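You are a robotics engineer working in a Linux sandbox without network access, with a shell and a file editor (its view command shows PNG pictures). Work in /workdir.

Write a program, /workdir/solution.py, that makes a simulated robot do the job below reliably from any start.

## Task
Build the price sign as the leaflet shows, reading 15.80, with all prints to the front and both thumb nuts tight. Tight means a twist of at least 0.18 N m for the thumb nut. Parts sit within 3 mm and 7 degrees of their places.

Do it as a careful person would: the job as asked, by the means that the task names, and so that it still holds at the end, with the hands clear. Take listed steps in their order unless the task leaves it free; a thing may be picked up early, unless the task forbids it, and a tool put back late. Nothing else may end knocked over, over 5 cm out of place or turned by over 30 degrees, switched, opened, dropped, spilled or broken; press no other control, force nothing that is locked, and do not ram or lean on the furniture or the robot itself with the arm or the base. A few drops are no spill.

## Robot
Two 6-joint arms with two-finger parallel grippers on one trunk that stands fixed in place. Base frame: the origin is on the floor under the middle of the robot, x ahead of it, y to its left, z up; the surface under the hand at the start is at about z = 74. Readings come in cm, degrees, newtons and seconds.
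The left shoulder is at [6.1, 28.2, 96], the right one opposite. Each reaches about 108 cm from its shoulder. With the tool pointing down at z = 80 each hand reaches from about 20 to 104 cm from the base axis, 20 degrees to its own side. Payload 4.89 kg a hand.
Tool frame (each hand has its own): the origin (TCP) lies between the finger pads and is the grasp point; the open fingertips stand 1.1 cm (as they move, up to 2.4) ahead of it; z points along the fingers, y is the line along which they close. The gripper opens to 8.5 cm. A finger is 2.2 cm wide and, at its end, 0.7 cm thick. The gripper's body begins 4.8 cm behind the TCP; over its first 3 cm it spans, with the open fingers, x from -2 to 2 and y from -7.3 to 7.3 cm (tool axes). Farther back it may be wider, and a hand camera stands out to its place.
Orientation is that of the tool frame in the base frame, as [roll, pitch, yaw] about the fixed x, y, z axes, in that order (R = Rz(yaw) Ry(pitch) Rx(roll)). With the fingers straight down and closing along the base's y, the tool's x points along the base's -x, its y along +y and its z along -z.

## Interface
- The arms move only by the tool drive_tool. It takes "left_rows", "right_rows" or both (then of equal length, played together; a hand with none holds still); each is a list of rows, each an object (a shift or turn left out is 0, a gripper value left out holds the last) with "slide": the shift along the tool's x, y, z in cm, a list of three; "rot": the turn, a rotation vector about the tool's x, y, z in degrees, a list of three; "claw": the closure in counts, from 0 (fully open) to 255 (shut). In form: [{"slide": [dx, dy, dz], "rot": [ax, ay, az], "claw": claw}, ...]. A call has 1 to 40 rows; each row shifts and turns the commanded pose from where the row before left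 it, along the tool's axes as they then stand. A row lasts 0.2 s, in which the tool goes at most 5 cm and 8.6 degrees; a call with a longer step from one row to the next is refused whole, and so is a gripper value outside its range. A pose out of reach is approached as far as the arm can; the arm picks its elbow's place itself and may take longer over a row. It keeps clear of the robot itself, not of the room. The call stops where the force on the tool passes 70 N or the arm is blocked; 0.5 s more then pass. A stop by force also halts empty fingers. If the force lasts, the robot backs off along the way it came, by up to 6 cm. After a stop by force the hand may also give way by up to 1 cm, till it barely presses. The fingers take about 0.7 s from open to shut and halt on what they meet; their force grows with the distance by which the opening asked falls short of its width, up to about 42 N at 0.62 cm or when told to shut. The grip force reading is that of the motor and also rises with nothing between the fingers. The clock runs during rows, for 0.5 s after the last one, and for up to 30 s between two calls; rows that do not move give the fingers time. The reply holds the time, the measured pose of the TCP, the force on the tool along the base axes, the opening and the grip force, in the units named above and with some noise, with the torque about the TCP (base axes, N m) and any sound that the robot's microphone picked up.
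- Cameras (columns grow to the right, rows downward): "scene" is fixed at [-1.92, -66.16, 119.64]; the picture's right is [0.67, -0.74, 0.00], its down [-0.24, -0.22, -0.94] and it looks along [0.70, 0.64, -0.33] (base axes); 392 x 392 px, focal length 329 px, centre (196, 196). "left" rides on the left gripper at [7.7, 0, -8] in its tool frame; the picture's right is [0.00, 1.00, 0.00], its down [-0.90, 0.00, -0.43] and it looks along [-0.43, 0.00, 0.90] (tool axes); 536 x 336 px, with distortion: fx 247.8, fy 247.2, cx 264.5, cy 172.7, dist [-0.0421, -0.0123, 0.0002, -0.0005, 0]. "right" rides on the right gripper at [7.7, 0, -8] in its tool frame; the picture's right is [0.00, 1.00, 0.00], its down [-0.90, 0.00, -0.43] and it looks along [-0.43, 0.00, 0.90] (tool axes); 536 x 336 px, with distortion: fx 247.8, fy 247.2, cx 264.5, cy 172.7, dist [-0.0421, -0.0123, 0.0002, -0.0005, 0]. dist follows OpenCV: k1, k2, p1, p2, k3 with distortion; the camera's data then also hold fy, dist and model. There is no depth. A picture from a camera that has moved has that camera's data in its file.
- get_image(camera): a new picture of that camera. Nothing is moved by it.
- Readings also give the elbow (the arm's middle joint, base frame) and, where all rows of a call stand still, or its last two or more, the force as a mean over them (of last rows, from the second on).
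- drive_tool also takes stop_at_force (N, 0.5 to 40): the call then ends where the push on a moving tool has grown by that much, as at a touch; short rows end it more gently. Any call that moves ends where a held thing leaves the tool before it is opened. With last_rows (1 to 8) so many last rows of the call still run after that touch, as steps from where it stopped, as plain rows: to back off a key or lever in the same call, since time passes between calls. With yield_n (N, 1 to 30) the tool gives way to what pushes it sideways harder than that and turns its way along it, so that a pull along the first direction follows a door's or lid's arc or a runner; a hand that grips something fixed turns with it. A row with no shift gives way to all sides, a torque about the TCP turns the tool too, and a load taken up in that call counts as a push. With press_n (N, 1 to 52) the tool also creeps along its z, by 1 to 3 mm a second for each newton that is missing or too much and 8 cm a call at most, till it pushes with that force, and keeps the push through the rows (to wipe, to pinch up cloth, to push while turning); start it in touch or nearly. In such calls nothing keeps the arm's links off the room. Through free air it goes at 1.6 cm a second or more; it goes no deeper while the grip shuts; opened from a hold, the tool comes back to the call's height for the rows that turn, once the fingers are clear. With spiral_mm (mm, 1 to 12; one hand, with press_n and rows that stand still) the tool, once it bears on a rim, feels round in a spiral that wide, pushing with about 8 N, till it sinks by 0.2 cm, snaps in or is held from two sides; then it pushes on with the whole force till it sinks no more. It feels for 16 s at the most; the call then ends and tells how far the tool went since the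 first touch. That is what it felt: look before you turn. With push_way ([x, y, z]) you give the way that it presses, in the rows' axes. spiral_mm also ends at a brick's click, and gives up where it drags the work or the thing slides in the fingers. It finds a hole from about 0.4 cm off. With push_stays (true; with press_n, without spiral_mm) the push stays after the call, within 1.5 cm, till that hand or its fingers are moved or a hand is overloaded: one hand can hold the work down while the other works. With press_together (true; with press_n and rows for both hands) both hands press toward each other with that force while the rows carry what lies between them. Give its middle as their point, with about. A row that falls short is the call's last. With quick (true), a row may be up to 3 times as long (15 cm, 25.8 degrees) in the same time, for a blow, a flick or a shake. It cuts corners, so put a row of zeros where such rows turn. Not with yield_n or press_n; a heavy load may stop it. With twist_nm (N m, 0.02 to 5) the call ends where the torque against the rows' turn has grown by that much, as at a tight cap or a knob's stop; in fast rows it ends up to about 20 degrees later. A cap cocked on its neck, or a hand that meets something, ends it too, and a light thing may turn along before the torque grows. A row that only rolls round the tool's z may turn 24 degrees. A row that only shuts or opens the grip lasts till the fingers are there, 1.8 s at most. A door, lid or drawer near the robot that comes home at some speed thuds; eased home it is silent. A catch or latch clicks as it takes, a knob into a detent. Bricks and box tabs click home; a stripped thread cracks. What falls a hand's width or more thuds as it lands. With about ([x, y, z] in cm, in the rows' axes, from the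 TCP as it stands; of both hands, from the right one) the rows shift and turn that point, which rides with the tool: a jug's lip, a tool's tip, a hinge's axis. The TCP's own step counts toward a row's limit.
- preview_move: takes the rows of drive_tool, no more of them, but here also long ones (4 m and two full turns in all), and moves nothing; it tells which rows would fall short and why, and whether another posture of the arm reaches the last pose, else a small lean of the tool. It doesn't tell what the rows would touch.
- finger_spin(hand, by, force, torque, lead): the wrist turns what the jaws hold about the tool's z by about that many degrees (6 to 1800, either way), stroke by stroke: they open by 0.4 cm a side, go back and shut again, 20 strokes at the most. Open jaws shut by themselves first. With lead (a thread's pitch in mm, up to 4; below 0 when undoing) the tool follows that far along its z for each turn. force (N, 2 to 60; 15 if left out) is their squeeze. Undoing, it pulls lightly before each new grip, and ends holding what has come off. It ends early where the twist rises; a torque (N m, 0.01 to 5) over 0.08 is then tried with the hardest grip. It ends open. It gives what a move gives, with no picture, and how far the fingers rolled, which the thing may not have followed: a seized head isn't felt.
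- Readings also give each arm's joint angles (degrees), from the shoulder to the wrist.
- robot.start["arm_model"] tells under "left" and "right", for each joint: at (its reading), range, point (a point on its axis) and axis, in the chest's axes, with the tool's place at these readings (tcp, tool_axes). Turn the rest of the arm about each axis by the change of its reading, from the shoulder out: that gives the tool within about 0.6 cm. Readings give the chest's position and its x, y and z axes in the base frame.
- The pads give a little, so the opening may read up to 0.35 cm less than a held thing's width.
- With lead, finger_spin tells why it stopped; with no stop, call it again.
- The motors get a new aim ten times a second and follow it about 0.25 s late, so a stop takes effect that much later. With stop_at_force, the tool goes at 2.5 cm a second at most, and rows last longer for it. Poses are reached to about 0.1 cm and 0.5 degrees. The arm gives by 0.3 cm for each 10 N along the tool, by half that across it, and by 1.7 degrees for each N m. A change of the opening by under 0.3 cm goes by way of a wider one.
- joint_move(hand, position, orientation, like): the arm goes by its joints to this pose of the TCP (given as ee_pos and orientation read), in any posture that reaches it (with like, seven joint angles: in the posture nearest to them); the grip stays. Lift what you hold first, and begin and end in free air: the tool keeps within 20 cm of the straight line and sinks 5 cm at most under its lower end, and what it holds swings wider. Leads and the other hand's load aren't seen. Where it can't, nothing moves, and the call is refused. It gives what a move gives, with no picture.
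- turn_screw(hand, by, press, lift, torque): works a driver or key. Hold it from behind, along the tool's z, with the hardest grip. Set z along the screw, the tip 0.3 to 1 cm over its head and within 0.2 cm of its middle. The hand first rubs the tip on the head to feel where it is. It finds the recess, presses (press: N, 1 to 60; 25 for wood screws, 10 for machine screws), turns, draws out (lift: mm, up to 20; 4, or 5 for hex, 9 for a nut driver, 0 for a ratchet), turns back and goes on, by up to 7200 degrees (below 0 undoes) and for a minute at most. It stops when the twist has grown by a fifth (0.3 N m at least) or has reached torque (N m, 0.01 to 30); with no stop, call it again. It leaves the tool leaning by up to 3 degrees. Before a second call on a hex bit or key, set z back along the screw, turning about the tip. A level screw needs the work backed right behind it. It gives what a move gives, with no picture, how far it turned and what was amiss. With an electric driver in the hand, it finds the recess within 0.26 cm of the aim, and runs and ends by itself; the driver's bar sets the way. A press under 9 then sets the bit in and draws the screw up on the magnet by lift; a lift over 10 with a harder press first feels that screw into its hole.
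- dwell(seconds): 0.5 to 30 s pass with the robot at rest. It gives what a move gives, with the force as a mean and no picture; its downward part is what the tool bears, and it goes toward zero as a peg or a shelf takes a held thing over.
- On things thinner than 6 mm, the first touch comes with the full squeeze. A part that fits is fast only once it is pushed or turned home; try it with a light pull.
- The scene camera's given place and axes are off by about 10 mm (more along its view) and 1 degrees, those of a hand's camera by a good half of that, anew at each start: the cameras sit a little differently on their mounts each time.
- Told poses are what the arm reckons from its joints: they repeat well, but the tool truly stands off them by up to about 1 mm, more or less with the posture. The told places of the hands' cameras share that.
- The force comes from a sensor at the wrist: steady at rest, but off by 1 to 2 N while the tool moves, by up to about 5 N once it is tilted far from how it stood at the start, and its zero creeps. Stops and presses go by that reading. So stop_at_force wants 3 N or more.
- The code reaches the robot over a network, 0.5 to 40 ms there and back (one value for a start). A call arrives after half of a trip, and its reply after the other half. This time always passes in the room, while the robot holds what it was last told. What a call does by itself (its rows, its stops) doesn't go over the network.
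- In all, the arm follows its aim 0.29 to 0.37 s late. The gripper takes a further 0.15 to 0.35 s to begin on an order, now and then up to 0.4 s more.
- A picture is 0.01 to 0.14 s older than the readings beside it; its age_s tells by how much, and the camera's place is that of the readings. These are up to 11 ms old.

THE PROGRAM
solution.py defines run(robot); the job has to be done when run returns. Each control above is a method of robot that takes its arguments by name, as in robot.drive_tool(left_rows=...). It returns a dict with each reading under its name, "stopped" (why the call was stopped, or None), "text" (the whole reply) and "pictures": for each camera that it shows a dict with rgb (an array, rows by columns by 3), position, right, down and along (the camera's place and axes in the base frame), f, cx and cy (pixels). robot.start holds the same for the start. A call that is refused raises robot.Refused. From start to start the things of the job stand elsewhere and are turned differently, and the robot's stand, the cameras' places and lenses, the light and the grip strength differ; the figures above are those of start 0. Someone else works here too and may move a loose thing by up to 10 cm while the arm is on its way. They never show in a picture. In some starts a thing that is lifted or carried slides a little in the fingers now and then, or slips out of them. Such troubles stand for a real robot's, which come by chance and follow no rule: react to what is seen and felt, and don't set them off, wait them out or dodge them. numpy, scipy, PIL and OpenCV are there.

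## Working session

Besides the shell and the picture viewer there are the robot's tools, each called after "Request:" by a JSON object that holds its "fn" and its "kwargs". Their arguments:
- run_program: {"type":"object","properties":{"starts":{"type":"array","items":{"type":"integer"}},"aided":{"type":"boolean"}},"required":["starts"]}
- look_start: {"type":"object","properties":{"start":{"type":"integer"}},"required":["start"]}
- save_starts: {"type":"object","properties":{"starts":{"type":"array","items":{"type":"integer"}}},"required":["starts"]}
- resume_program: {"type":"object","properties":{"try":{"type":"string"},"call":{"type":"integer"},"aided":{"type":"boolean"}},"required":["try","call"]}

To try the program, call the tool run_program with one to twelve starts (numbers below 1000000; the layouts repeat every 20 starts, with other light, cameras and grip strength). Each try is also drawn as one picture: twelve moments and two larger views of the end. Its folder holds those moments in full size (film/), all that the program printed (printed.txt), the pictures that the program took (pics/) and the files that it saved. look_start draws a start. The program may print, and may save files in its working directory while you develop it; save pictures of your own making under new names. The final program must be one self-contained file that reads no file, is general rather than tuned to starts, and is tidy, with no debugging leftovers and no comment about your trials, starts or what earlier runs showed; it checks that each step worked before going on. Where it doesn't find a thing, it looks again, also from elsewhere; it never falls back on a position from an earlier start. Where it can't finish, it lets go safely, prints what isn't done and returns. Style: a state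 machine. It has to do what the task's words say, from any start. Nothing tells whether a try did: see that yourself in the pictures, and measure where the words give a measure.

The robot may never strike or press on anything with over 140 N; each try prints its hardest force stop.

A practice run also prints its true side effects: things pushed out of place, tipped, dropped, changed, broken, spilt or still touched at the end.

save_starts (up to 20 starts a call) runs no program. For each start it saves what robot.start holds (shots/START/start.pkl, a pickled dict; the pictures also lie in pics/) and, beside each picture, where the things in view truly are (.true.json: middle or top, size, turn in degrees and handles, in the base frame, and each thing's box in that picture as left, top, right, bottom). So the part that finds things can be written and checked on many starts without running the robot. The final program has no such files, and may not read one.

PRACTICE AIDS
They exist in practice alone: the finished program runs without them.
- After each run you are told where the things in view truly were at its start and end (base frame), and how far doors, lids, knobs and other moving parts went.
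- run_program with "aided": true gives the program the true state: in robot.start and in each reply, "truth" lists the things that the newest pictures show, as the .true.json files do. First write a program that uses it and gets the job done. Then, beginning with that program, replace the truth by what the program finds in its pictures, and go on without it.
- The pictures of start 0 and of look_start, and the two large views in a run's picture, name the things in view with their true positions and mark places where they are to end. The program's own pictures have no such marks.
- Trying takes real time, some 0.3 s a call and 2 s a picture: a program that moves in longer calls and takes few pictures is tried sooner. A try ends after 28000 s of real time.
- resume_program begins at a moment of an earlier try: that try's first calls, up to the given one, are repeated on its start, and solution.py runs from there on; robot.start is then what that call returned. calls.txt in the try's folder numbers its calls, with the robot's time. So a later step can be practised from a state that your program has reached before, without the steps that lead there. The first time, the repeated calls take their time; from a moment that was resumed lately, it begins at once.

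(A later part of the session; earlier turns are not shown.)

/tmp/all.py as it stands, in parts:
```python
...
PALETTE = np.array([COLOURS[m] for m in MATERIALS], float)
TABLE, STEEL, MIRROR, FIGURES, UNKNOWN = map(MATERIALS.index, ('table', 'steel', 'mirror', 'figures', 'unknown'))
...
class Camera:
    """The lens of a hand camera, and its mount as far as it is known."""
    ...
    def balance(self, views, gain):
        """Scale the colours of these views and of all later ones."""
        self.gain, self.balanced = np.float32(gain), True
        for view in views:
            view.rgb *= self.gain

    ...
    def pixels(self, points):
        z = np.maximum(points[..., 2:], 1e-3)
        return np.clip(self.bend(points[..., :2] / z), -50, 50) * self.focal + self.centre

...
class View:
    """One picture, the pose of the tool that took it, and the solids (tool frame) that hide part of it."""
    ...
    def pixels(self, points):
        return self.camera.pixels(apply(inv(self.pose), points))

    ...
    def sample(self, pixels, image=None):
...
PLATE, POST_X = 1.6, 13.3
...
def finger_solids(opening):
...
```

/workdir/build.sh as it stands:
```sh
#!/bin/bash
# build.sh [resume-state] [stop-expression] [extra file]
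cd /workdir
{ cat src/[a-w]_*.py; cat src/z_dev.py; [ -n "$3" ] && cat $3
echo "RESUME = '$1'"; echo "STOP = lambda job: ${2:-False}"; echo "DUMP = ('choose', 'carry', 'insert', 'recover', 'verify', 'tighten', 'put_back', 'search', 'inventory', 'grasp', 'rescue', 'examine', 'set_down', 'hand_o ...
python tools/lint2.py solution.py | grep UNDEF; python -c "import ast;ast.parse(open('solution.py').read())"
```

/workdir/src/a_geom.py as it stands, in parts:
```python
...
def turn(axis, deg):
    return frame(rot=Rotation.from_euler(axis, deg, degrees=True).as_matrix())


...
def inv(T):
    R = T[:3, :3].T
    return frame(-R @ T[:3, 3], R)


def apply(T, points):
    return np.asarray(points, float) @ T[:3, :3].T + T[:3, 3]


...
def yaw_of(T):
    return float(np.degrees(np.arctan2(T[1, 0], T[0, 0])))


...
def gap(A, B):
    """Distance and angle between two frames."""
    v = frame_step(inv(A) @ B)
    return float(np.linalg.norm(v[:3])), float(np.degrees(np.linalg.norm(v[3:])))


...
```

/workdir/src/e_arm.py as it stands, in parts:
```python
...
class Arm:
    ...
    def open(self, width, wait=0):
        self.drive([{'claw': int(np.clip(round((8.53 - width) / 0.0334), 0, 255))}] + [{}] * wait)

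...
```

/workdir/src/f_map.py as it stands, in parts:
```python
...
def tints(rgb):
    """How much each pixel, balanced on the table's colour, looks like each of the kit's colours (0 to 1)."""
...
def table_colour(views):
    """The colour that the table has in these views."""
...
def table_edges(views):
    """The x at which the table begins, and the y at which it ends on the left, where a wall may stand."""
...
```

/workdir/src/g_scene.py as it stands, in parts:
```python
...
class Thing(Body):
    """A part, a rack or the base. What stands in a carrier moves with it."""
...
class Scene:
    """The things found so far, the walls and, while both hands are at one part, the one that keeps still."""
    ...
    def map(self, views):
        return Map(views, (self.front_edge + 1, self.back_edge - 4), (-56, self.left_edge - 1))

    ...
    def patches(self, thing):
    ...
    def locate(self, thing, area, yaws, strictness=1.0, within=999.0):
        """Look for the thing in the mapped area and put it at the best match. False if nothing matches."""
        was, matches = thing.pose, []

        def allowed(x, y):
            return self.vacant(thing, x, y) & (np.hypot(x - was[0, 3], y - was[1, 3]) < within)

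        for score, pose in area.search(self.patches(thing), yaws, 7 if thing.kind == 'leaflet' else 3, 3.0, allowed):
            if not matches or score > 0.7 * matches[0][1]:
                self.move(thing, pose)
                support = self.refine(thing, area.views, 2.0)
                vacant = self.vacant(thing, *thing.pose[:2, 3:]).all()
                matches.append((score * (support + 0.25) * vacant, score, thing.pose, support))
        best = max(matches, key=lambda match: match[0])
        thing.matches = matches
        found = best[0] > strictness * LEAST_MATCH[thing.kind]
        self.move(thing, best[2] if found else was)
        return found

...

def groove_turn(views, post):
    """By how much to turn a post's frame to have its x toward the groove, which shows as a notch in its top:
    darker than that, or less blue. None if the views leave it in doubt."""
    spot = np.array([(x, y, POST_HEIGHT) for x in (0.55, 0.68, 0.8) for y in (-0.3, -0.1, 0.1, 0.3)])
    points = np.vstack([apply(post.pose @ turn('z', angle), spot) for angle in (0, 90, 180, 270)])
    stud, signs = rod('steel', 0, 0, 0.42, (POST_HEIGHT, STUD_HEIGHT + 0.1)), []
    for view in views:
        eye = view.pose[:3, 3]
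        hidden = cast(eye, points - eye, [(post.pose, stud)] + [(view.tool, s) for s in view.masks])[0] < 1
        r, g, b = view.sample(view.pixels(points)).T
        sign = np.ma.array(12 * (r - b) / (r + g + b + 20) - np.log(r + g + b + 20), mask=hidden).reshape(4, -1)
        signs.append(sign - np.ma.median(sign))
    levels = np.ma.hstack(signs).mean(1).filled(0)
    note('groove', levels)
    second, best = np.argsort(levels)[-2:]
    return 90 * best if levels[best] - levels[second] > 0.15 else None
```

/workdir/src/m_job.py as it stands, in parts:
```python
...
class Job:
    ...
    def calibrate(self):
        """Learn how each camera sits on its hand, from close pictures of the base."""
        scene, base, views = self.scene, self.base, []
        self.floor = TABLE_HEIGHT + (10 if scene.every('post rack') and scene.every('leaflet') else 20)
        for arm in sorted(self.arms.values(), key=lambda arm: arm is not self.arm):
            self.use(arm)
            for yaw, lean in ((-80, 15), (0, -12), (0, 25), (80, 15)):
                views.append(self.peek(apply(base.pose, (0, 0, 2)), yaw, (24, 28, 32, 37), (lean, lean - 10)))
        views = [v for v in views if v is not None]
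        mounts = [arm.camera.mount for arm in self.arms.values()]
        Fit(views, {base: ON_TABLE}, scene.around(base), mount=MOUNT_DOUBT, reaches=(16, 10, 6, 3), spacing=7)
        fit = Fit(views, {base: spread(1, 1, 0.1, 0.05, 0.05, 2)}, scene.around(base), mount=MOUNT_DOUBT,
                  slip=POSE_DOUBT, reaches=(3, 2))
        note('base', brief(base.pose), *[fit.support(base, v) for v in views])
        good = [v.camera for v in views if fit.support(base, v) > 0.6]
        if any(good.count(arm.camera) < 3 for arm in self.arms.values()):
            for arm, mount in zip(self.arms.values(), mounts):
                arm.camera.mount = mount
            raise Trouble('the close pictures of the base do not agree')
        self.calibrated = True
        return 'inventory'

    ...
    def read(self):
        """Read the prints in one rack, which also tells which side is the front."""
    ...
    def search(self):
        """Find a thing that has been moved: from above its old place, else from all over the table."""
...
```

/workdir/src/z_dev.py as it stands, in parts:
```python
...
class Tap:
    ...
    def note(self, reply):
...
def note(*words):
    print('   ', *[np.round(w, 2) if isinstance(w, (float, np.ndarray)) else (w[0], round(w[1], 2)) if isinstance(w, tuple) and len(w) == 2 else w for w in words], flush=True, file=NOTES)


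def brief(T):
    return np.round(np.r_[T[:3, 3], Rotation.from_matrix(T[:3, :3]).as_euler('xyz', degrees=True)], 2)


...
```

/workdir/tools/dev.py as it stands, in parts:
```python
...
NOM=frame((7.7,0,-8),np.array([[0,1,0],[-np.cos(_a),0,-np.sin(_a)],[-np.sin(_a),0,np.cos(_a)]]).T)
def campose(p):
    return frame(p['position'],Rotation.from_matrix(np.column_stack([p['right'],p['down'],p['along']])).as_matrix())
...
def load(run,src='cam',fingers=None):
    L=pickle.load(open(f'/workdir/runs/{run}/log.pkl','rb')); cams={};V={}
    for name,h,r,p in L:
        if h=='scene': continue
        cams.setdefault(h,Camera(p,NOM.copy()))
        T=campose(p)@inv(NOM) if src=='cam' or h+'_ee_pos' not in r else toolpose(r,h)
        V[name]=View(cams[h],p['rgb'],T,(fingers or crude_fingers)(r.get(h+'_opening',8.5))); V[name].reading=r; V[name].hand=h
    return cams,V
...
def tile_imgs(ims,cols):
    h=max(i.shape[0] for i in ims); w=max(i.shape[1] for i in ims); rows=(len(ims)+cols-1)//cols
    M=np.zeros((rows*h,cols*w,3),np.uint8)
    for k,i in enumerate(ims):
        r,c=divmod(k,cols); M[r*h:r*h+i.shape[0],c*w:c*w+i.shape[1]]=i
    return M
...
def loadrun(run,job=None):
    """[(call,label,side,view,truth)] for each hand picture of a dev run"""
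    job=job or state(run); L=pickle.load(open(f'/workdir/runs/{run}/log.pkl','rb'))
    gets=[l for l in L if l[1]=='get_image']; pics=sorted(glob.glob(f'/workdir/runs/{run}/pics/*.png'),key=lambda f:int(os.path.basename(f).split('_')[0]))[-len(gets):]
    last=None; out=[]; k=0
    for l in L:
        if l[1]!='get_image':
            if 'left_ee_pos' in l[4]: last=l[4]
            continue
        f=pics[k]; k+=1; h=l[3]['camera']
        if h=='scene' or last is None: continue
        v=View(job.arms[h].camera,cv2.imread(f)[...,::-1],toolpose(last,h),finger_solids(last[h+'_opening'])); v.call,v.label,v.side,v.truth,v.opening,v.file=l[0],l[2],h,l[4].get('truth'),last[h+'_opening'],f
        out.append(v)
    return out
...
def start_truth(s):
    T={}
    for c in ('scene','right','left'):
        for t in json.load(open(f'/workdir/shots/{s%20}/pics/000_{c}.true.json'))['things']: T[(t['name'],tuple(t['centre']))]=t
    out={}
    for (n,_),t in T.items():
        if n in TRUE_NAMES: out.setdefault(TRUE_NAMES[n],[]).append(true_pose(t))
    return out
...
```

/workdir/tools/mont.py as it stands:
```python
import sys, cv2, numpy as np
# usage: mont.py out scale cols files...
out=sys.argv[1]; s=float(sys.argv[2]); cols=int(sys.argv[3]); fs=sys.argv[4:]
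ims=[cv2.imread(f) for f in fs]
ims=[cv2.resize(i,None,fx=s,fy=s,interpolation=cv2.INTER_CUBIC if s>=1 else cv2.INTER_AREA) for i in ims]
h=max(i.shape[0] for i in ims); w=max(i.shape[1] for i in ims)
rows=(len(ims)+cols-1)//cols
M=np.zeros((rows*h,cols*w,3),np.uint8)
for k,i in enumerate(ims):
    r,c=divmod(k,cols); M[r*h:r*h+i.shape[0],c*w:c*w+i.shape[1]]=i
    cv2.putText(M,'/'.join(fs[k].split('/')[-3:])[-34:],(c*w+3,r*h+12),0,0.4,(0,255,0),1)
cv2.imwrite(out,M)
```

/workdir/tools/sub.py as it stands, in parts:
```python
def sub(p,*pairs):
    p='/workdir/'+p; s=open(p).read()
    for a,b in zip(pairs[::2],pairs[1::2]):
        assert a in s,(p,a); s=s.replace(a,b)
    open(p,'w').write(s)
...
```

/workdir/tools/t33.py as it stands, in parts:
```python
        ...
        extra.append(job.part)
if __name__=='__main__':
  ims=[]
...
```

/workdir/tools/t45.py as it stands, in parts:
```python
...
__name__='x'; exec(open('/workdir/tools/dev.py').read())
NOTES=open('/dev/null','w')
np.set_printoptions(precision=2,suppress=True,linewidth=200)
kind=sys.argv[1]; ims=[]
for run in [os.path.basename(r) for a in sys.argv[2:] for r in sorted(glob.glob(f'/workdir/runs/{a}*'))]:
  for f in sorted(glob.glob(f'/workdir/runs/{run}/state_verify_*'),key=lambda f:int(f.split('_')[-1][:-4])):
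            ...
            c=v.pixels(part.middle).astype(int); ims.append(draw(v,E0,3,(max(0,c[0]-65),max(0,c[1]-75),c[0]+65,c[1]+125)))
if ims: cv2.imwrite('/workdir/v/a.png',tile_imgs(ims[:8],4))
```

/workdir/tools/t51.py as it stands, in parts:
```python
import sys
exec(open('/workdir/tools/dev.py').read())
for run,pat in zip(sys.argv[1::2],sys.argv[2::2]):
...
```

```bash
cd /workdir && P=runs/037_start204/pics; python tools/mont.py v/m.png 0.8 3 $P/008_left.png $P/011_left.png $P/015_left.png $P/021_right.png $P/024_right.png $P/028_right.png; sed -n 120,140p tools/dev.py; grep -h "^    edge" runs/037_*/notes.txt runs/028_*/notes.txt runs/032_*/notes.txt | cut -c1-80
```

```text
            continue
        f=pics[k]; k+=1; h=l[3]['camera']
        if h=='scene' or last is None: continue
        v=View(job.arms[h].camera,cv2.imread(f)[...,::-1],toolpose(last,h),finger_solids(last[h+'_opening'])); v.call,v.label,v.side,v.truth,v.opening,v.file=l[0],l[2],h,l[4].get('truth'),last[h+'_opening'],f
        out.append(v)
    return out
import json
def start_truth(s):
    T={}
    for c in ('scene','right','left'):
        for t in json.load(open(f'/workdir/shots/{s%20}/pics/000_{c}.true.json'))['things']: T[(t['name'],tuple(t['centre']))]=t
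    out={}
    for (n,_),t in T.items():
        if n in TRUE_NAMES: out.setdefault(TRUE_NAMES[n],[]).append(true_pose(t))
    return out
def survey_views(run):
    V=[v for v in loadrun(run) if v.label.startswith('survey')][:6]
    for h in ('left','right'):
        W=[v for v in V if v.side==h]
        for v in W: v.rgb=cv2.imread(v.file)[...,::-1].astype(np.float32)
        g=PALETTE[TABLE]/table_colour(W)
    edge 22.4 58.2 base 0.37 leafl 0.32 post  0.44
    edge 32.8 61.8 base 0.25 leafl 0.12 post  0.43
    edge 32.4 62.6 base 0.80 leafl 0.12 post  0.61
    edge 33.2 63.4 base 0.67 leafl 0.27 post  0.44
    edge 32.8 62.2 base 0.72 leafl 0.25 post  0.37
    edge 33.2 63.0 base 0.60 leafl 0.20 post  0.41
    edge 22.4 57.4 base 0.59 leafl 0.29 post  0.32
    edge 33.2 64.2 base 0.49 leafl 0.22 post  0.43
    edge 28.4 57.0 base 0.57 leafl 0.36 post  0.54
    edge 22.8 57.8 base 0.44 leafl 0.38 post  0.55
    edge 24.0 56.2 base 0.62 leafl 0.31 post  0.57
    edge 23.2 56.6 base 0.61 leafl 0.41 post  0.43
    edge 32.4 63.0 base 0.66 leafl 0.20 post  0.46
    edge 22.4 57.0 base 0.67 leafl 0.35 post  0.53
    edge 17.2 64.2 base 0.51 leafl 0.46 post  0.50
    edge 22.8 66.6 base 0.44 leafl 0.34 post  0.30
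    edge 23.6 57.4 base 0.58 leafl 0.29 post  0.40
    edge 23.2 56.6 base 0.50 leafl 0.18 post  0.41
    edge 22.8 57.4 base 0.52 leafl 0.35 post  0.41
    edge 27.2 57.8 base 0.43 leafl 0.38 post  0.49
    edge 18.0 57.4 base 0.63 leafl 0.23 post  0.51
    edge 23.2 57.4 base 0.43 leafl 0.29 post  0.32
    edge 23.6 56.6 base 0.43 leafl 0.33 post  0.58
    edge 17.2 66.2 base 0.54 leafl 0.22 post  0.43
    edge 19.2 63.8 base 0.45 leafl 0.24
    edge 23.2 58.6 base 0.62 leafl 0.35 post  0.52
    edge 18.0 62.6 base 0.38 leafl 0.31
    edge 19.2 57.4 base 0.58 leafl 0.41 post  0.47
    edge 22.8 55.8 base 0.42 leafl 0.26 post  0.26
    edge 22.8 58.6 base 0.40 leafl 0.41 post  0.58
    edge 32.4 62.6 base 0.59 leafl 0.15 post  0.50
    edge 23.6 58.6 base 0.57 leafl 0.24 post  0.54
```

View /workdir/v/m.png

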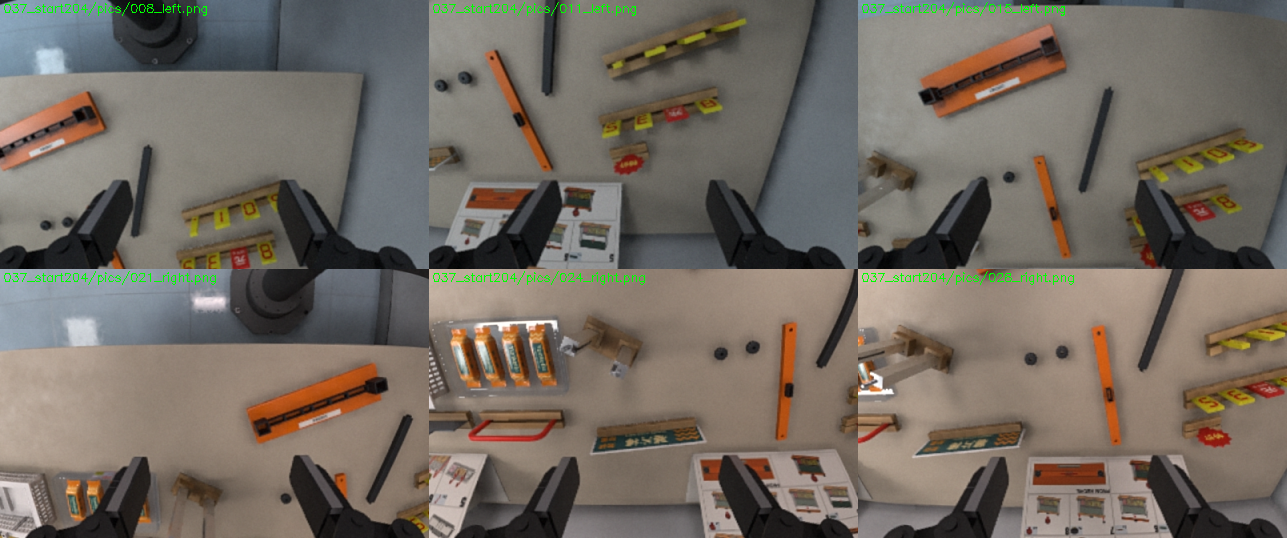

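```bash
cd /workdir && sed -n 140,175p tools/dev.py; cat > tools/t52.py <<'E'
import sys
exec(open('/workdir/tools/dev.py').read())
NOTES=open('/dev/null','w')
def raw_survey(run,n=6):
    """first survey views with the told mounts, from the pictures' own json files"""
    fs=sorted([f for f in glob.glob(f'/workdir/runs/{run}/pics/*.png') if int(os.path.basename(f).split('_')[0])>2 and 'scene' not in f],key=lambda f:int(os.path.basename(f).split('_')[0]))[:n]
    cams={};V=[]
    for f in fs:
        j=json.load(open(f[:-3]+'json')); h=f[:-4].split('_')[-1]; j['rgb']=cv2.imread(f)[...,::-1]
        cams.setdefault(h,Camera(j,NOM.copy()))
        v=View(cams[h],j['rgb'],campose(j)@inv(NOM),finger_solids(8.5)); v.side=h; V.append(v)
    for h,c in cams.items():
        W=[v for v in V if v.side==h]; c.balance(W,PALETTE[TABLE]/table_colour(W))
    return V
if __name__=='__main__':
  for run in sys.argv[1:]:
    V=raw_survey(run); sc=Scene(); sc.front_edge,sc.left_edge=table_edges(V)
    t=Thing('base',np.eye(4)); sc.things=[t]; area=sc.map(V)
    sc.locate(t,area,range(-180,180,3),0.8)
    print(run,[(round(m[0],2),round(m[1],2),round(m[3],2),brief(m[2])[[0,1,5]].round(0).tolist()) for m in t.matches])
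    print([(round(s,2),brief(p)[[0,1,5]].round(0).tolist()) for s,p in area.search(sc.patches(t),range(-180,180,3),3,3.0)])
    cv2.imwrite('/workdir/v/a.png',tile_imgs([np.hstack([v.rgb[...,::-1].clip(0,255).astype(np.uint8),cv2.cvtColor((255*T['orange']).astype(np.uint8),cv2.COLOR_GRAY2BGR)]) for v,T in zip(V,area.tints)][:4],1)[::2,::2])
E
cat runs/037_start204/pics/008_left.json | head -c 600; python tools/t52.py 037_start204
```

```text
        g=PALETTE[TABLE]/table_colour(W)
        for v in W: v.rgb=(v.rgb*g).astype(np.float32)
    return V
def fullviews(run):
    job=state(run); V=loadrun(run,job)
    for v in V: v.rgb=cv2.imread(v.file)[...,::-1]*v.camera.gain
    return job,V
def truths(v,name):
    tr=v.truth
    if isinstance(tr,dict): tr=tr.get('things',[])
    return [t for t in tr or [] if TRUE_NAMES.get(t['name'])==name]
{"position": [37.05, 29.05, 118.29], "right": [0.0008, 1.0, 0.0007], "down": [0.9729, -0.0009, 0.231], "along": [0.231, 0.0004, -0.9729], "f": 247.8, "cx": 264.5, "cy": 172.7, "fy": 247.2, "dist": [-0.0421, -0.0123, 0.0002, -0.0005, 0], "model": "radial", "age_s": 0.027}037_start204 [(np.float64(0.23), 0.62, 0.11, [105.0, 1.0, 92.0]), (np.float64(0.23), 0.62, 0.11, [102.0, -2.0, -91.0]), (np.float64(0.25), 0.62, 0.15, [103.0, -5.0, -86.0])]
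[(0.62, [105.0, -1.0, 87.0]), (0.62, [103.0, -3.0, -87.0]), (0.62, [103.0, -6.0, -90.0])]
```

```bash
cd /workdir && cat >> tools/t52.py <<'E'
    print([(round(s,2),brief(p)[[0,1,5]].round(0).tolist()) for s,p in area.search(sc.patches(t),range(-180,180,3),12,3.0)])
E
python tools/t52.py 037_start204 | tail -1
```

```text
[(0.62, [105.0, -1.0, 87.0]), (0.62, [103.0, -3.0, -87.0]), (0.62, [103.0, -6.0, -90.0]), (0.62, [103.0, -11.0, -96.0]), (0.61, [105.0, -10.0, 93.0]), (0.6, [103.0, 1.0, -84.0]), (0.58, [47.0, -10.0, 111.0]), (0.58, [106.0, -4.0, 84.0]), (0.57, [105.0, -13.0, 93.0]), (0.56, [105.0, 2.0, 84.0]), (0.54, [102.0, -14.0, -102.0]), (0.51, [79.0, 2.0, -177.0])]
```

View /workdir/v/a.png

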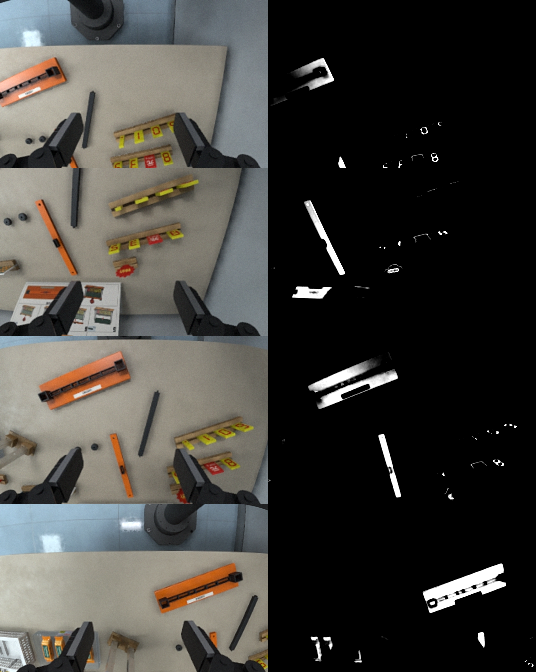

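```bash
cd /workdir && cat > /tmp/e.py <<'E'
exec(open('/workdir/tools/sub.py').read())
sub('src/g_scene.py','''        for score, pose in area.search(self.patches(thing), yaws, 7 if thing.kind == 'leaflet' else 3, 3.0, allowed):''',
'''        count, apart = {'base': (7, 7.0), 'leaflet': (7, 3.0)}.get(thing.kind, (3, 3.0))
        for score, pose in area.search(self.patches(thing), yaws, count, apart, allowed):''',
'''def groove_turn(views, post):''','''def label_shown(views, pose):
    """How much the views show of the white FRONT label where a base in that pose has it."""
    spots = apply(pose, [(x, -3.4, PLATE) for x in range(-4, 5)])
    return np.median([tints(view.sample(view.pixels(spots)))['plain'] for view in views])


def groove_turn(views, post):''')
sub('src/m_job.py','''reaches=(16, 10, 6, 3), spacing=7)
''','''reaches=(16, 10, 6, 3), spacing=7)
        note('label', *[label_shown(views, T) for T in (base.pose, base.pose @ turn('z', 180))])
        base.pose = max((base.pose, base.pose @ turn('z', 180)), key=lambda pose: label_shown(views, pose))
''')
E
python /tmp/e.py; cat > tools/t53.py <<'E'
__name__='x'; exec(open('/workdir/tools/t52.py').read())
for run in [os.path.basename(r) for a in sys.argv[1:] for r in sorted(glob.glob(f'/workdir/runs/{a}*'))]:
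    V=raw_survey(run,14); S=V[:6]; sc=Scene(); sc.front_edge,sc.left_edge=table_edges(S)
    t=Thing('base',np.eye(4)); sc.things=[t]; area=sc.map(S)
    t0=time.time(); sc.locate(t,area,range(-180,180,3),0.8); t1=time.time()-t0
    true=start_truth(int(run.split('start')[1]))['base'][0]
    near=lambda x,y: np.hypot(x-true[0,3],y-true[1,3])<4
    sco=[area.search(sc.patches(t),yaw_of(true)+f+np.arange(-6,7,3),1,3,near)[0][0] for f in (0,180)]
    print(run,np.round(gap(true,t.pose),1),np.round(sorted([m[0] for m in t.matches])[::-1][:3],2),'true/flip',np.round(sco,2),'label',[round(float(label_shown(V[6:],true@turn('z',f))),2) for f in (0,180)],round(t1,1),flush=True)
E
python tools/t53.py 034 037 032 > /tmp/a.txt & python tools/t53.py 028 023 > /tmp/b.txt; wait; cat /tmp/a.txt /tmp/b.txt
```

```text
034_start200 [0.6 0.5] [0.5  0.22 0.21] true/flip [0.62 0.53] label [1.0, 0.0] 2.8
034_start201 [0.3 0.1] [0.58 0.26 0.24] true/flip [0.73 0.6 ] label [1.0, 0.0] 1.8
034_start202 [1.  0.1] [0.52 0.25 0.19] true/flip [0.75 0.6 ] label [1.0, 0.0] 2.4
034_start203 [0.3 0.5] [0.56 0.22 0.17] true/flip [0.73 0.59] label [1.0, 0.0] 2.4
034_start204 [0.6 0.1] [0.51 0.36 0.29] true/flip [0.59 0.53] label [1.0, 0.0] 2.2
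034_start205 [0.3 0.5] [0.49 0.32 0.21] true/flip [0.74 0.57] label [1.0, 0.0] 2.3
034_start206 [0.3 0.3] [0.48 0.23 0.22] true/flip [0.68 0.56] label [1.0, 0.0] 2.8
034_start207 [0.5 0.3] [0.4  0.21 0.2 ] true/flip [0.62 0.55] label [1.0, 0.0] 3.3
034_start208 [0.5 0.7] [0.56 0.23 0.17] true/flip [0.74 0.61] label [1.0, 0.0] 2.2
034_start209 [0.5 0.3] [0.56 0.22 0.19] true/flip [0.65 0.54] label [1.0, 0.0] 3.0
034_start210 [0.1 0.3] [0.74 0.28 0.23] true/flip [0.76 0.6 ] label [1.0, 0.0] 2.2
034_start211 [0.6 1.4] [0.53 0.27 0.17] true/flip [0.69 0.46] label [1.0, 0.0] 1.8
037_start17 [0.8 0.3] [0.34 0.22 0.19] true/flip [0.65 0.52] label [1.0, 0.0] 2.8
037_start204 [0.6 0.1] [0.54 0.23 0.21] true/flip [0.58 0.53] label [1.0, 0.56] 2.2
037_start24 [0.6 0.3] [0.7  0.29 0.24] true/flip [0.72 0.56] label [1.0, 0.0] 1.8
037_start4 [0.4 0.3] [0.75 0.33 0.28] true/flip [0.7  0.54] label [1.0, 0.0] 1.9
037_start44 [0.8 0.4] [0.59 0.24 0.19] true/flip [0.67 0.52] label [1.0, 0.0] 2.6
037_start77 [0.2 0.6] [0.61 0.25 0.22] true/flip [0.64 0.57] label [1.0, 0.0] 3.1
037_start84 [0.3 0.3] [0.57 0.22 0.2 ] true/flip [0.69 0.55] label [1.0, 0.0] 2.1
032_start152 [0.9 0.2] [0.63 0.22 0.16] true/flip [0.73 0.61] label [1.0, 0.0] 2.1
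032_start153 [0.4 0.2] [0.48 0.23 0.21] true/flip [0.64 0.56] label [1.0, 0.0] 3.6
032_start154 [0.7 0. ] [0.41 0.26 0.19] true/flip [0.74 0.59] label [1.0, 0.0] 2.5
032_start155 [0.7 0. ] [0.55 0.21 0.19] true/flip [0.66 0.53] label [1.0, 0.0] 2.6
032_start156 [0.4 0.5] [0.45 0.24 0.18] true/flip [0.68 0.55] label [1.0, 0.0] 2.2
032_start157 [0.6 0.3] [0.6  0.26 0.19] true/flip [0.72 0.56] label [1.0, 0.0] 1.8
032_start158 [0.5 0.2] [0.55 0.21 0.19] true/flip [0.7  0.59] label [1.0, 0.0] 2.1
032_start159 [0.6 1.4] [0.56 0.22 0.15] true/flip [0.75 0.59] label [1.0, 0.0] 1.9
032_start162 [1.3 0.2] [0.43 0.21 0.21] true/flip [0.62 0.59] label [1.0, 0.0] 2.3
032_start163 [0.2 0.2] [0.39 0.24 0.19] true/flip [0.68 0.6 ] label [1.0, 0.0] 2.0
032_start164 [0.4 0.2] [0.51 0.25 0.21] true/flip [0.71 0.59] label [1.0, 0.0] 1.3
032_start165 [0.4 0. ] [0.55 0.3  0.22] true/flip [0.71 0.56] label [1.0, 0.0] 1.5
028_start140 [0.5 0.3] [0.57 0.22 0.2 ] true/flip [0.71 0.56] label [1.0, 0.0] 2.4
028_start141 [0.4 0.1] [0.51 0.22 0.19] true/flip [0.75 0.6 ] label [1.0, 0.0] 2.3
028_start142 [0.4 0. ] [0.61 0.27 0.21] true/flip [0.74 0.61] label [1.0, 0.0] 1.8
028_start143 [0.3 0.3] [0.6  0.23 0.18] true/flip [0.72 0.6 ] label [1.0, 0.0] 2.3
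028_start144 [0.4 0.1] [0.64 0.26 0.19] true/flip [0.7  0.53] label [1.0, 0.0] 1.9
028_start145 [0.6 0.1] [0.57 0.26 0.22] true/flip [0.77 0.59] label [1.0, 0.0] 2.4
028_start146 [0.8 0.3] [0.53 0.26 0.19] true/flip [0.72 0.59] label [1.0, 0.0] 2.1
028_start147 [0.9 0.5] [0.43 0.17 0.17] true/flip [0.62 0.57] label [1.0, 0.0] 3.2
028_start148 [0.9 0.3] [0.49 0.25 0.19] true/flip [0.73 0.59] label [1.0, 0.0] 2.0
028_start149 [0.9 0.1] [0.48 0.24 0.23] true/flip [0.63 0.56] label [1.0, 0.0] 3.3
028_start150 [0.6 0.1] [0.52 0.27 0.19] true/flip [0.66 0.55] label [1.0, 0.0] 2.8
028_start151 [1.1 0.4] [0.45 0.23 0.17] true/flip [0.69 0.48] label [0.46, 0.0] 2.2
023_start54 [0.7 0.6] [0.47 0.21 0.2 ] true/flip [0.62 0.52] label [1.0, 0.0] 3.1
023_start55 [0.3 0.3] [0.66 0.17] true/flip [0.76 0.61] label [1.0, 0.0] 2.0
023_start56 [0.5 0.5] [0.53 0.21 0.19] true/flip [0.73 0.58] label [1.0, 0.0] 2.7
023_start57 [0.5 0.5] [0.63 0.2  0.2 ] true/flip [0.72 0.55] label [1.0, 0.0] 1.9
023_start60 [0.4 0.4] [0.75 0.24 0.2 ] true/flip [0.78 0.57] label [1.0, 0.0] 2.0
023_start61 [0.5 0.4] [0.63 0.27 0.23] true/flip [0.74 0.6 ] label [1.0, 0.0] 2.4
023_start62 [1.1 0.1] [0.39 0.23 0.21] true/flip [0.74 0.57] label [1.0, 0.0] 2.3
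023_start63 [0.1 0.4] [0.65 0.23 0.2 ] true/flip [0.75 0.59] label [1.0, 0.0] 2.6
023_start64 [1.  0.9] [0.54 0.26 0.21] true/flip [0.7  0.54] label [1.0, 0.0] 2.1
023_start65 [0.2 0.1] [0.62 0.22 0.21] true/flip [0.76 0.58] label [1.0, 0.0] 1.7
023_start66 [0.4 0. ] [0.76 0.22 0.17] true/flip [0.75 0.6 ] label [1.0, 0.0] 2.2
023_start67 [0.4 0.6] [0.6  0.26 0.19] true/flip [0.74 0.59] label [1.0, 0.0] 2.3
```

```bash
cd /workdir; sed -i "s/^DROP_KINDS = .*/DROP_KINDS = ('tile', 'post', 'bar', 'board', 'rail', 'nut', 'star')/; s/^SKIP = .*/SKIP = ()/; s/^CHANCE = .*/CHANCE = 0.3/" drops.py && ./build.sh "" False drops.py; cat tools/summ.py | head -30
```

```text
import sys,re,glob,numpy as np,collections
D=collections.defaultdict(list)
for f in [g for a in sys.argv[1:] for g in sorted(glob.glob(f'/workdir/runs/{a}*/notes.txt'))]:
    lab=''
    for l in open(f):
        if l.startswith('['):
            w=l.split(); lab=w[3] if len(w)>3 else ''; lab='tile' if lab in('1','5','.','8','0','unit') else lab; continue
        w=l.split()
        if not w: continue
        num=lambda s:[float(x) for x in re.findall(r'-?\d+\.?\d*',s)]
        try:
            if w[0]=='found' and w[1] in('left','right'): D['found',lab].append([float(w[2])]+num(l.split('err')[1])[:4])
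            if w[0]=='above' and 'err' in l: D['above',lab].append(num(l.split(')')[1].split('err')[0])+num(l.split('err')[1])[:4])
            if w[0]=='base' and 'err' in l: D['base',lab].append([float(w[1])]+num(l.split('err')[1])[:4])
            if w[0]=='verify': D['verify',lab].append(num(l.split('err')[0])[:7])
            if w[0]=='lifted': D['lifted',lab].append(num(l))
            if w[0]=='stopped' : D['stopped',lab].append(num(l.split('[')[-1]))
        except Exception as e: print(f,l,e)
np.set_printoptions(precision=2,suppress=True,linewidth=200)
for k in sorted(D):
    n=max(len(x) for x in D[k]); A=np.array([x for x in D[k] if len(x)==n])
    print(k,len(A),'min',A.min(0),'med',np.median(A,0),'max',A.max(0))
```

Request:
{"fn": "run_program", "kwargs": {"starts": [212,213,214,215,216,217,218,219,220,221,224,226], "aided": true}}

```text
start 212: the program ran to its end; ended at 1698 s after 971 calls; force stops 0; side effects: none; picture: runs/038_start212/film.png
truly, at the start (base frame, cm): sign base middle [48.4, 0.6, 76.2], turned -85.0 degrees; number one tile middle [48.1, 31.2, 78.3], turned -76.0 degrees; number five tile middle [62.0, 14.1, 78.3], turned -95.0 degrees; decimal point tile middle [49.7, 24.8, 78.3], turned -76.0 degrees; number eight tile middle [63.8, 33.8, 78.3], turned -95.0 degrees; number zero tile middle [46.5, 37.6, 78.3], turned -76.0 degrees; unit tile middle [63.3, 27.3, 78.3], turned -95.0 degrees; grooved post middle [44.8, -34.5, 84.0], turned -127.0 degrees; grooved post middle [40.6, -40.2, 84.0], turned 53.0 degrees; middle bar middle [79.5, 0.3, 74.7], turned -85.0 degrees; name board middle [61.3, -22.1, 78.4], turned -85.0 degrees; top rail middle [74.3, -4.0, 75.3], turned 90.0 degrees;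 offer star middle [76.4, 20.2, 79.2], turned -103.0 degrees; thumb nut middle [36.5, -16.0, 74.8], turned -41.0 degrees; thumb nut middle [48.4, -25.3, 74.8], turned 136.0 degrees; number six tile middle [44.9, 44.0, 78.3], turned -76.0 degrees
truly, at the end (base frame, cm): sign base middle [48.4, 0.6, 76.2], turned -85.0 degrees; number one tile middle [47.5, 10.4, 79.1], turned -85.0 degrees; number five tile middle [47.9, 6.3, 79.1], turned -86.0 degrees; decimal point tile middle [48.1, 3.2, 79.1], turned -85.0 degrees; number eight tile middle [48.4, 0.0, 79.1], turned -86.0 degrees; number zero tile middle [48.8, -4.1, 79.1], turned -85.0 degrees; unit tile middle [49.1, -8.6, 79.1], turned -85.0 degrees; grooved post middle [47.3, 13.8, 84.8], turned -87.0 degrees; grooved post middle [49.5, -12.6, 84.8], turned 93.0 degrees; middle bar middle [48.4, 0.6, 83.5], turned -85.0 degrees; name board middle [48.4, 0.7, 87.8], turned -85.0 degrees; top rail middle [48.4, 0.6, 92.9], turned 94.0 degrees; offer star middle [48.4, 0.6, 97.2], turned -86.0 degrees; thumb nut middle [49.5, -12.6, 93.6], turned 28.0 degrees; thumb nut middle [47.3, 13.8, 93.6], turned 160.0 degrees; number six tile middle [44.9, 44.0, 78.3], turned -76.0 degrees
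HEARD 274 carry post ['heard: thud']
DROP 274 post
TRACED 292 post at [ 50.9 -21.5  75. ] tilt 90 True err [ 0.04 -0.07  0.  ] tilt 90
EVENT 301 rescue post lifted: nut  err 4.27 1.31 0.20 yaw 0.0 tilt 42 [73.3, 76.8] open 2.0
TRACED 322 post at [ 77.  -36.   83.2] tilt 0 True err [ 0.04 -0.09  0.  ] tilt 0
EVENT 539 carry rail carried: rail held err 0.01 0.11 -0.53 yaw -0.4 tilt 0 [97.0, 99.7] open 2.39
EVENT 570 approach nut above: nut  err -7.21 -1.04 0.00 yaw 0.0 tilt 0 [74.0, 75.6] open 4.92
approach: the nut is not where it was
approach: the left hand has no free way to the nut
approach: the left hand has no free way to the nut
TRACED 625 nut at [ 52.5 -23.9  74.8] tilt 0 True err [ 0.22 -0.06  0.2 ] tilt 42
EVENT 634 rescue nut lifted: nut  err 4.07 1.21 5.30 yaw 0.0 tilt 42 [78.4, 81.8] open 2.6
EVENT 640 set_down nut set: nut  err -21.55 7.96 0.00 yaw 0.0 tilt 0 [74.0, 75.6] open 2.6
TRACED 654 nut at [ 76.8 -36.1  75.1] tilt 40 True err [ 0.05 -0.1  -0.05] tilt 42
TRACED 682 nut at [ 77.  -36.   74.8] tilt 0 True err [ 0.06 -0.08  0.  ] tilt 0
HEARD 696 carry nut ['heard: thud']
DROP 696 nut
TRACED 714 nut at [ 70.4 -12.   75. ] tilt 41 True err [ 0.08 -0.03 -0.03] tilt 42
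TRACED 741 nut at [71.1  0.  74.8] tilt 0 True err [ 0.09 -0.02  0.  ] tilt 0
EVENT 754 carry nut carried: nut held err -0.02 -0.05 -0.38 yaw 0.0 tilt 1 [97.2, 98.9] open 2.39
find: the nut is not where it was
approach: the left hand has no free way to the nut
approach: the left hand has no free way to the nut
TRACED 868 nut at [ 26.8 -17.4  74.8] tilt 0 True err [0.06 0.06 0.  ] tilt 0
TRACED 897 nut at [ 77.1 -36.   74.8] tilt 0 True err [ 0.04 -0.02  0.  ] tilt 0
The sign is built, and both nuts are tight.
step 14 calls 971 pictures 184 real 1263 own 107 clock 1698.4

start 213: the program ran to its end; ended at 2841 s after 1774 calls; force stops 0; side effects: ps nut0 on the floor; picture: runs/038_start213/film.png
truly, at the start (base frame, cm): sign base middle [64.7, -3.9, 76.2], turned -97.0 degrees; number one tile middle [49.2, 30.3, 78.3], turned -81.0 degrees; number five tile middle [64.2, 23.9, 78.3], turned -109.0 degrees; decimal point tile middle [50.2, 23.7, 78.3], turned -81.0 degrees; number eight tile middle [70.6, 42.6, 78.3], turned -109.0 degrees; number zero tile middle [48.1, 36.8, 78.3], turned -81.0 degrees; unit tile middle [68.5, 36.4, 78.3], turned -109.0 degrees; grooved post middle [67.6, -38.7, 84.0], turned -107.0 degrees; grooved post middle [65.5, -45.4, 84.0], turned 73.0 degrees; middle bar middle [43.7, -0.5, 74.7], turned 48.0 degrees; name board middle [78.7, -33.4, 78.4], turned -106.0 degrees; top rail middle [78.3, -1.1, 75.3], turned 72.0 degrees; offer star middle [82.5, 26.1, 79.2], turned -91.0 degrees; thumb nut middle [48.5, -28.6, 74.8], turned -117.0 degrees; thumb nut middle [54.5, -13.7, 74.8], turned -97.0 degrees; number three tile middle [66.4, 30.1, 78.3], turned -109.0 degrees
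truly, at the end (base frame, cm): sign base middle [64.7, -3.9, 76.2], turned -97.0 degrees; number one tile middle [65.9, 5.9, 79.1], turned -97.0 degrees; number five tile middle [65.4, 1.9, 79.1], turned -97.0 degrees; decimal point tile middle [65.0, -1.3, 79.1], turned -97.0 degrees; number eight tile middle [64.6, -4.5, 79.1], turned -97.0 degrees; number zero tile middle [64.1, -8.6, 79.1], turned -97.0 degrees; unit tile middle [63.7, -13.1, 79.1], turned -97.0 degrees; grooved post middle [66.3, 9.3, 84.8], turned -99.0 degrees; grooved post middle [63.1, -17.1, 84.8], turned 83.0 degrees; middle bar middle [64.7, -3.8, 83.5], turned 83.0 degrees; name board middle [64.7, -3.9, 87.8], turned -97.0 degrees; top rail middle [64.8, -3.8, 92.9], turned 83.0 degrees; thumb nut middle [66.3, 9.3, 93.6], turned 60.0 degrees; number six tile middle [47.1, 43.3, 78.3], turned -81.0 degrees; near tile holder middle [48.7, 33.5, 75.0], turned -81.0 degrees
inventory: not found: tile rack
DROP 132 5
TRACED 150 5 at [67.3 16.4 74.4] tilt 90 True err [-0.   -0.08 -0.  ] tilt 90
TRACED 180 5 at [41.1 12.  77.5] tilt 0 True err [-0.01 -0.06  0.02] tilt 0
EVENT 194 carry 5 carried: 5 held err -0.11 -0.03 -0.29 yaw -0.3 tilt 2 [86.1, 93.2] open 0.87
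HEARD 225 carry . ['heard: thud']
DROP 225 .
TRACED 243 . at [62.4  3.5 79.1] tilt 3 True err [-0.12 -0.19 -0.01] tilt 0
TRACED 273 . at [40.8 11.9 77.5] tilt 0 True err [-0.03 -0.04  0.02] tilt 0
HEARD 316 carry 8 ['heard: thud']
DROP 316 8
TRACED 334 8 at [69.2 18.4 74.4] tilt 90 True err [-0.04 -0.   -0.  ] tilt 90
TRACED 371 8 at [41.  12.  77.5] tilt 0 True err [ 0.06 -0.07  0.  ] tilt 0
EVENT 389 insert 8 inserted: 8 held err -0.02 0.03 -0.37 yaw 0.0 tilt 0 [75.6, 82.6] open 0.87
DROP 413 0
TRACED 431 0 at [57.8 24.9 74.4] tilt 90 True err [-0.08 -0.05 -0.  ] tilt 90
TRACED 470 0 at [41.  15.  77.5] tilt 0 True err [0.01 0.01 0.02] tilt 0
HEARD 740 carry rail ['heard: thud']
DROP 740 rail
TRACED 755 rail at [78.7 -1.2 75.4] tilt 11 True err [ 0.05 -0.06 -0.08] tilt 0
TRACED 784 rail at [41.  -3.1 75.3] tilt 0 True err [-0.02 -0.    0.03] tilt 0
HEARD 838 carry nut ['heard: thud']
DROP 838 nut
TRACED 856 nut at [ 57.5 -12.5  75.3] tilt 90 True err [-0.1   0.05 -0.07] tilt 90
TRACED 885 nut at [ 44.1 -12.1  74.8] tilt 0 True err [-0.01 -0.02  0.  ] tilt 0
HEARD 936 carry nut ['heard: thud, thud']
DROP 936 nut
HEARD 937 recover nut ['heard: thud']
examine: the nut was not found
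examine: the nut was not found
examine: the nut was not found
examine: the nut was not found
examine: the nut was not found
examine: the nut was not found
examine: the nut was not found
examine: the nut was not found
examine: the nut was not found
examine: the nut was not found
TRACED 1594 nut at [50.9 32.3 74.5] tilt 175 True
drag: no hand has a free way to the nut
TRACED 1636 nut at [49.5 44.3 75.2] tilt 99 True
drag: no hand has a free way to the nut
TRACED 1728 nut at [49.6 44.3 75.3] tilt 90 True
drag: no hand has a free way to the nut
Not done; still to be fitted: nut, star
step 12 calls 1774 pictures 386 real 2060 own 394 clock 2840.5

start 214: the program ran to its end; ended at 2024 s after 1147 calls; force stops 0; side effects: none; picture: runs/038_start214/film.png
truly, at the start (base frame, cm): sign base middle [66.6, -0.2, 76.2], turned -90.0 degrees; number one tile middle [58.2, 28.8, 78.3], turned -85.0 degrees; number five tile middle [67.8, 25.7, 78.3], turned -87.0 degrees; decimal point tile middle [58.8, 22.2, 78.3], turned -85.0 degrees; number eight tile middle [66.7, 45.5, 78.3], turned -87.0 degrees; number zero tile middle [57.6, 35.4, 78.3], turned -85.0 degrees; unit tile middle [67.1, 38.9, 78.3], turned -87.0 degrees; grooved post middle [56.5, -37.2, 84.0], turned -103.0 degrees; grooved post middle [54.9, -44.0, 84.0], turned 77.0 degrees; middle bar middle [52.4, -6.0, 74.7], turned -121.0 degrees; name board middle [78.9, -31.7, 78.4], turned -82.0 degrees; top rail middle [78.4, -2.3, 75.3], turned -91.0 degrees; offer star middle [77.5, 29.2, 79.2], turned -102.0 degrees; thumb nut middle [37.7, -17.6, 74.8], turned 50.0 degrees; thumb nut middle [69.2, -25.0, 74.8], turned 116.0 degrees; number six tile middle [57.1, 42.0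, 78.3], turned -85.0 degrees
truly, at the end (base frame, cm): sign base middle [66.6, -0.2, 76.2], turned -90.0 degrees; number one tile middle [66.5, 9.7, 79.1], turned -90.0 degrees; number five tile middle [66.5, 5.6, 79.1], turned -90.0 degrees; decimal point tile middle [66.5, 2.4, 79.1], turned -91.0 degrees; number eight tile middle [66.6, -0.8, 79.1], turned -89.0 degrees; number zero tile middle [66.6, -4.9, 79.1], turned -89.0 degrees; unit tile middle [66.6, -9.3, 79.1], turned -89.0 degrees; grooved post middle [66.6, 13.1, 84.8], turned -90.0 degrees; grooved post middle [66.7, -13.5, 84.8], turned 91.0 degrees; middle bar middle [41.1, 32.8, 74.9], turned -90.0 degrees; name board middle [78.9, -31.7, 78.4], turned -82.0 degrees; top rail middle [78.4, -2.3, 75.3], turned -91.0 degrees; offer star middle [77.5, 29.2, 79.2], turned -102.0 degrees; thumb nut middle [37.7, -17.6, 74.8], turned 50.0 degrees; thumb nut middle [69.2, -25.0, 74.8], turned 116.0 degrees; number six tile middle [57.1, 42.0, 78.3], turned -85.0 degrees
-0.01] tilt 90
grasp: the fingers did not close on the bar
TRACED 592 bar at [57.8 -3.5 74.9] tilt 2 True err [-0.3   0.   -0.04] tilt 90
grasp: the fingers did not close on the bar
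TRACED 620 bar at [58.  -3.3 74.6] tilt 0 True err [-0.28 -0.16  0.26] tilt 90
TRACED 648 bar at [44.3  8.9 74.9] tilt 3 True err [-0.27 -0.04 -0.02] tilt 90
grasp: the fingers did not close on the bar
TRACED 679 bar at [44.6  9.  74.6] tilt 35 True err [-0.38 -0.06  0.26] tilt 90
TRACED 696 bar at [49.6  6.  74.7] tilt 43 True err [-0.35  0.01  0.19] tilt 90
TRACED 713 bar at [52.6  1.  74.8] tilt 45 True err [-0.28 -0.06  0.11] tilt 90
TRACED 730 bar at [57.7 -2.  74.3] tilt 20 True err [-0.26 -0.03  0.65] tilt 90
TRACED 759 bar at [41.3 14.9 75. ] tilt 2 True err [-0.15 -0.01 -0.12] tilt 90
grasp: the fingers did not close on the bar
TRACED 790 bar at [41.5 15.  75. ] tilt 2 True err [-0.19 -0.08 -0.08] tilt 90
grasp: the fingers did not close on the bar
TRACED 818 bar at [41.8 15.  74.8] tilt 43 True err [-0.36 -0.09  0.12] tilt 90
TRACED 835 bar at [44.5 10.  75. ] tilt 3 True err [-0.23  0.08 -0.15] tilt 90
grasp: the fingers did not close on the bar
TRACED 864 bar at [44.7 10.1 75.1] tilt 2 True err [-0.24  0.03 -0.16] tilt 90
grasp: the fingers did not close on the bar
TRACED 892 bar at [44.9 10.  75.1] tilt 2 True err [-0.25  0.07 -0.16] tilt 90
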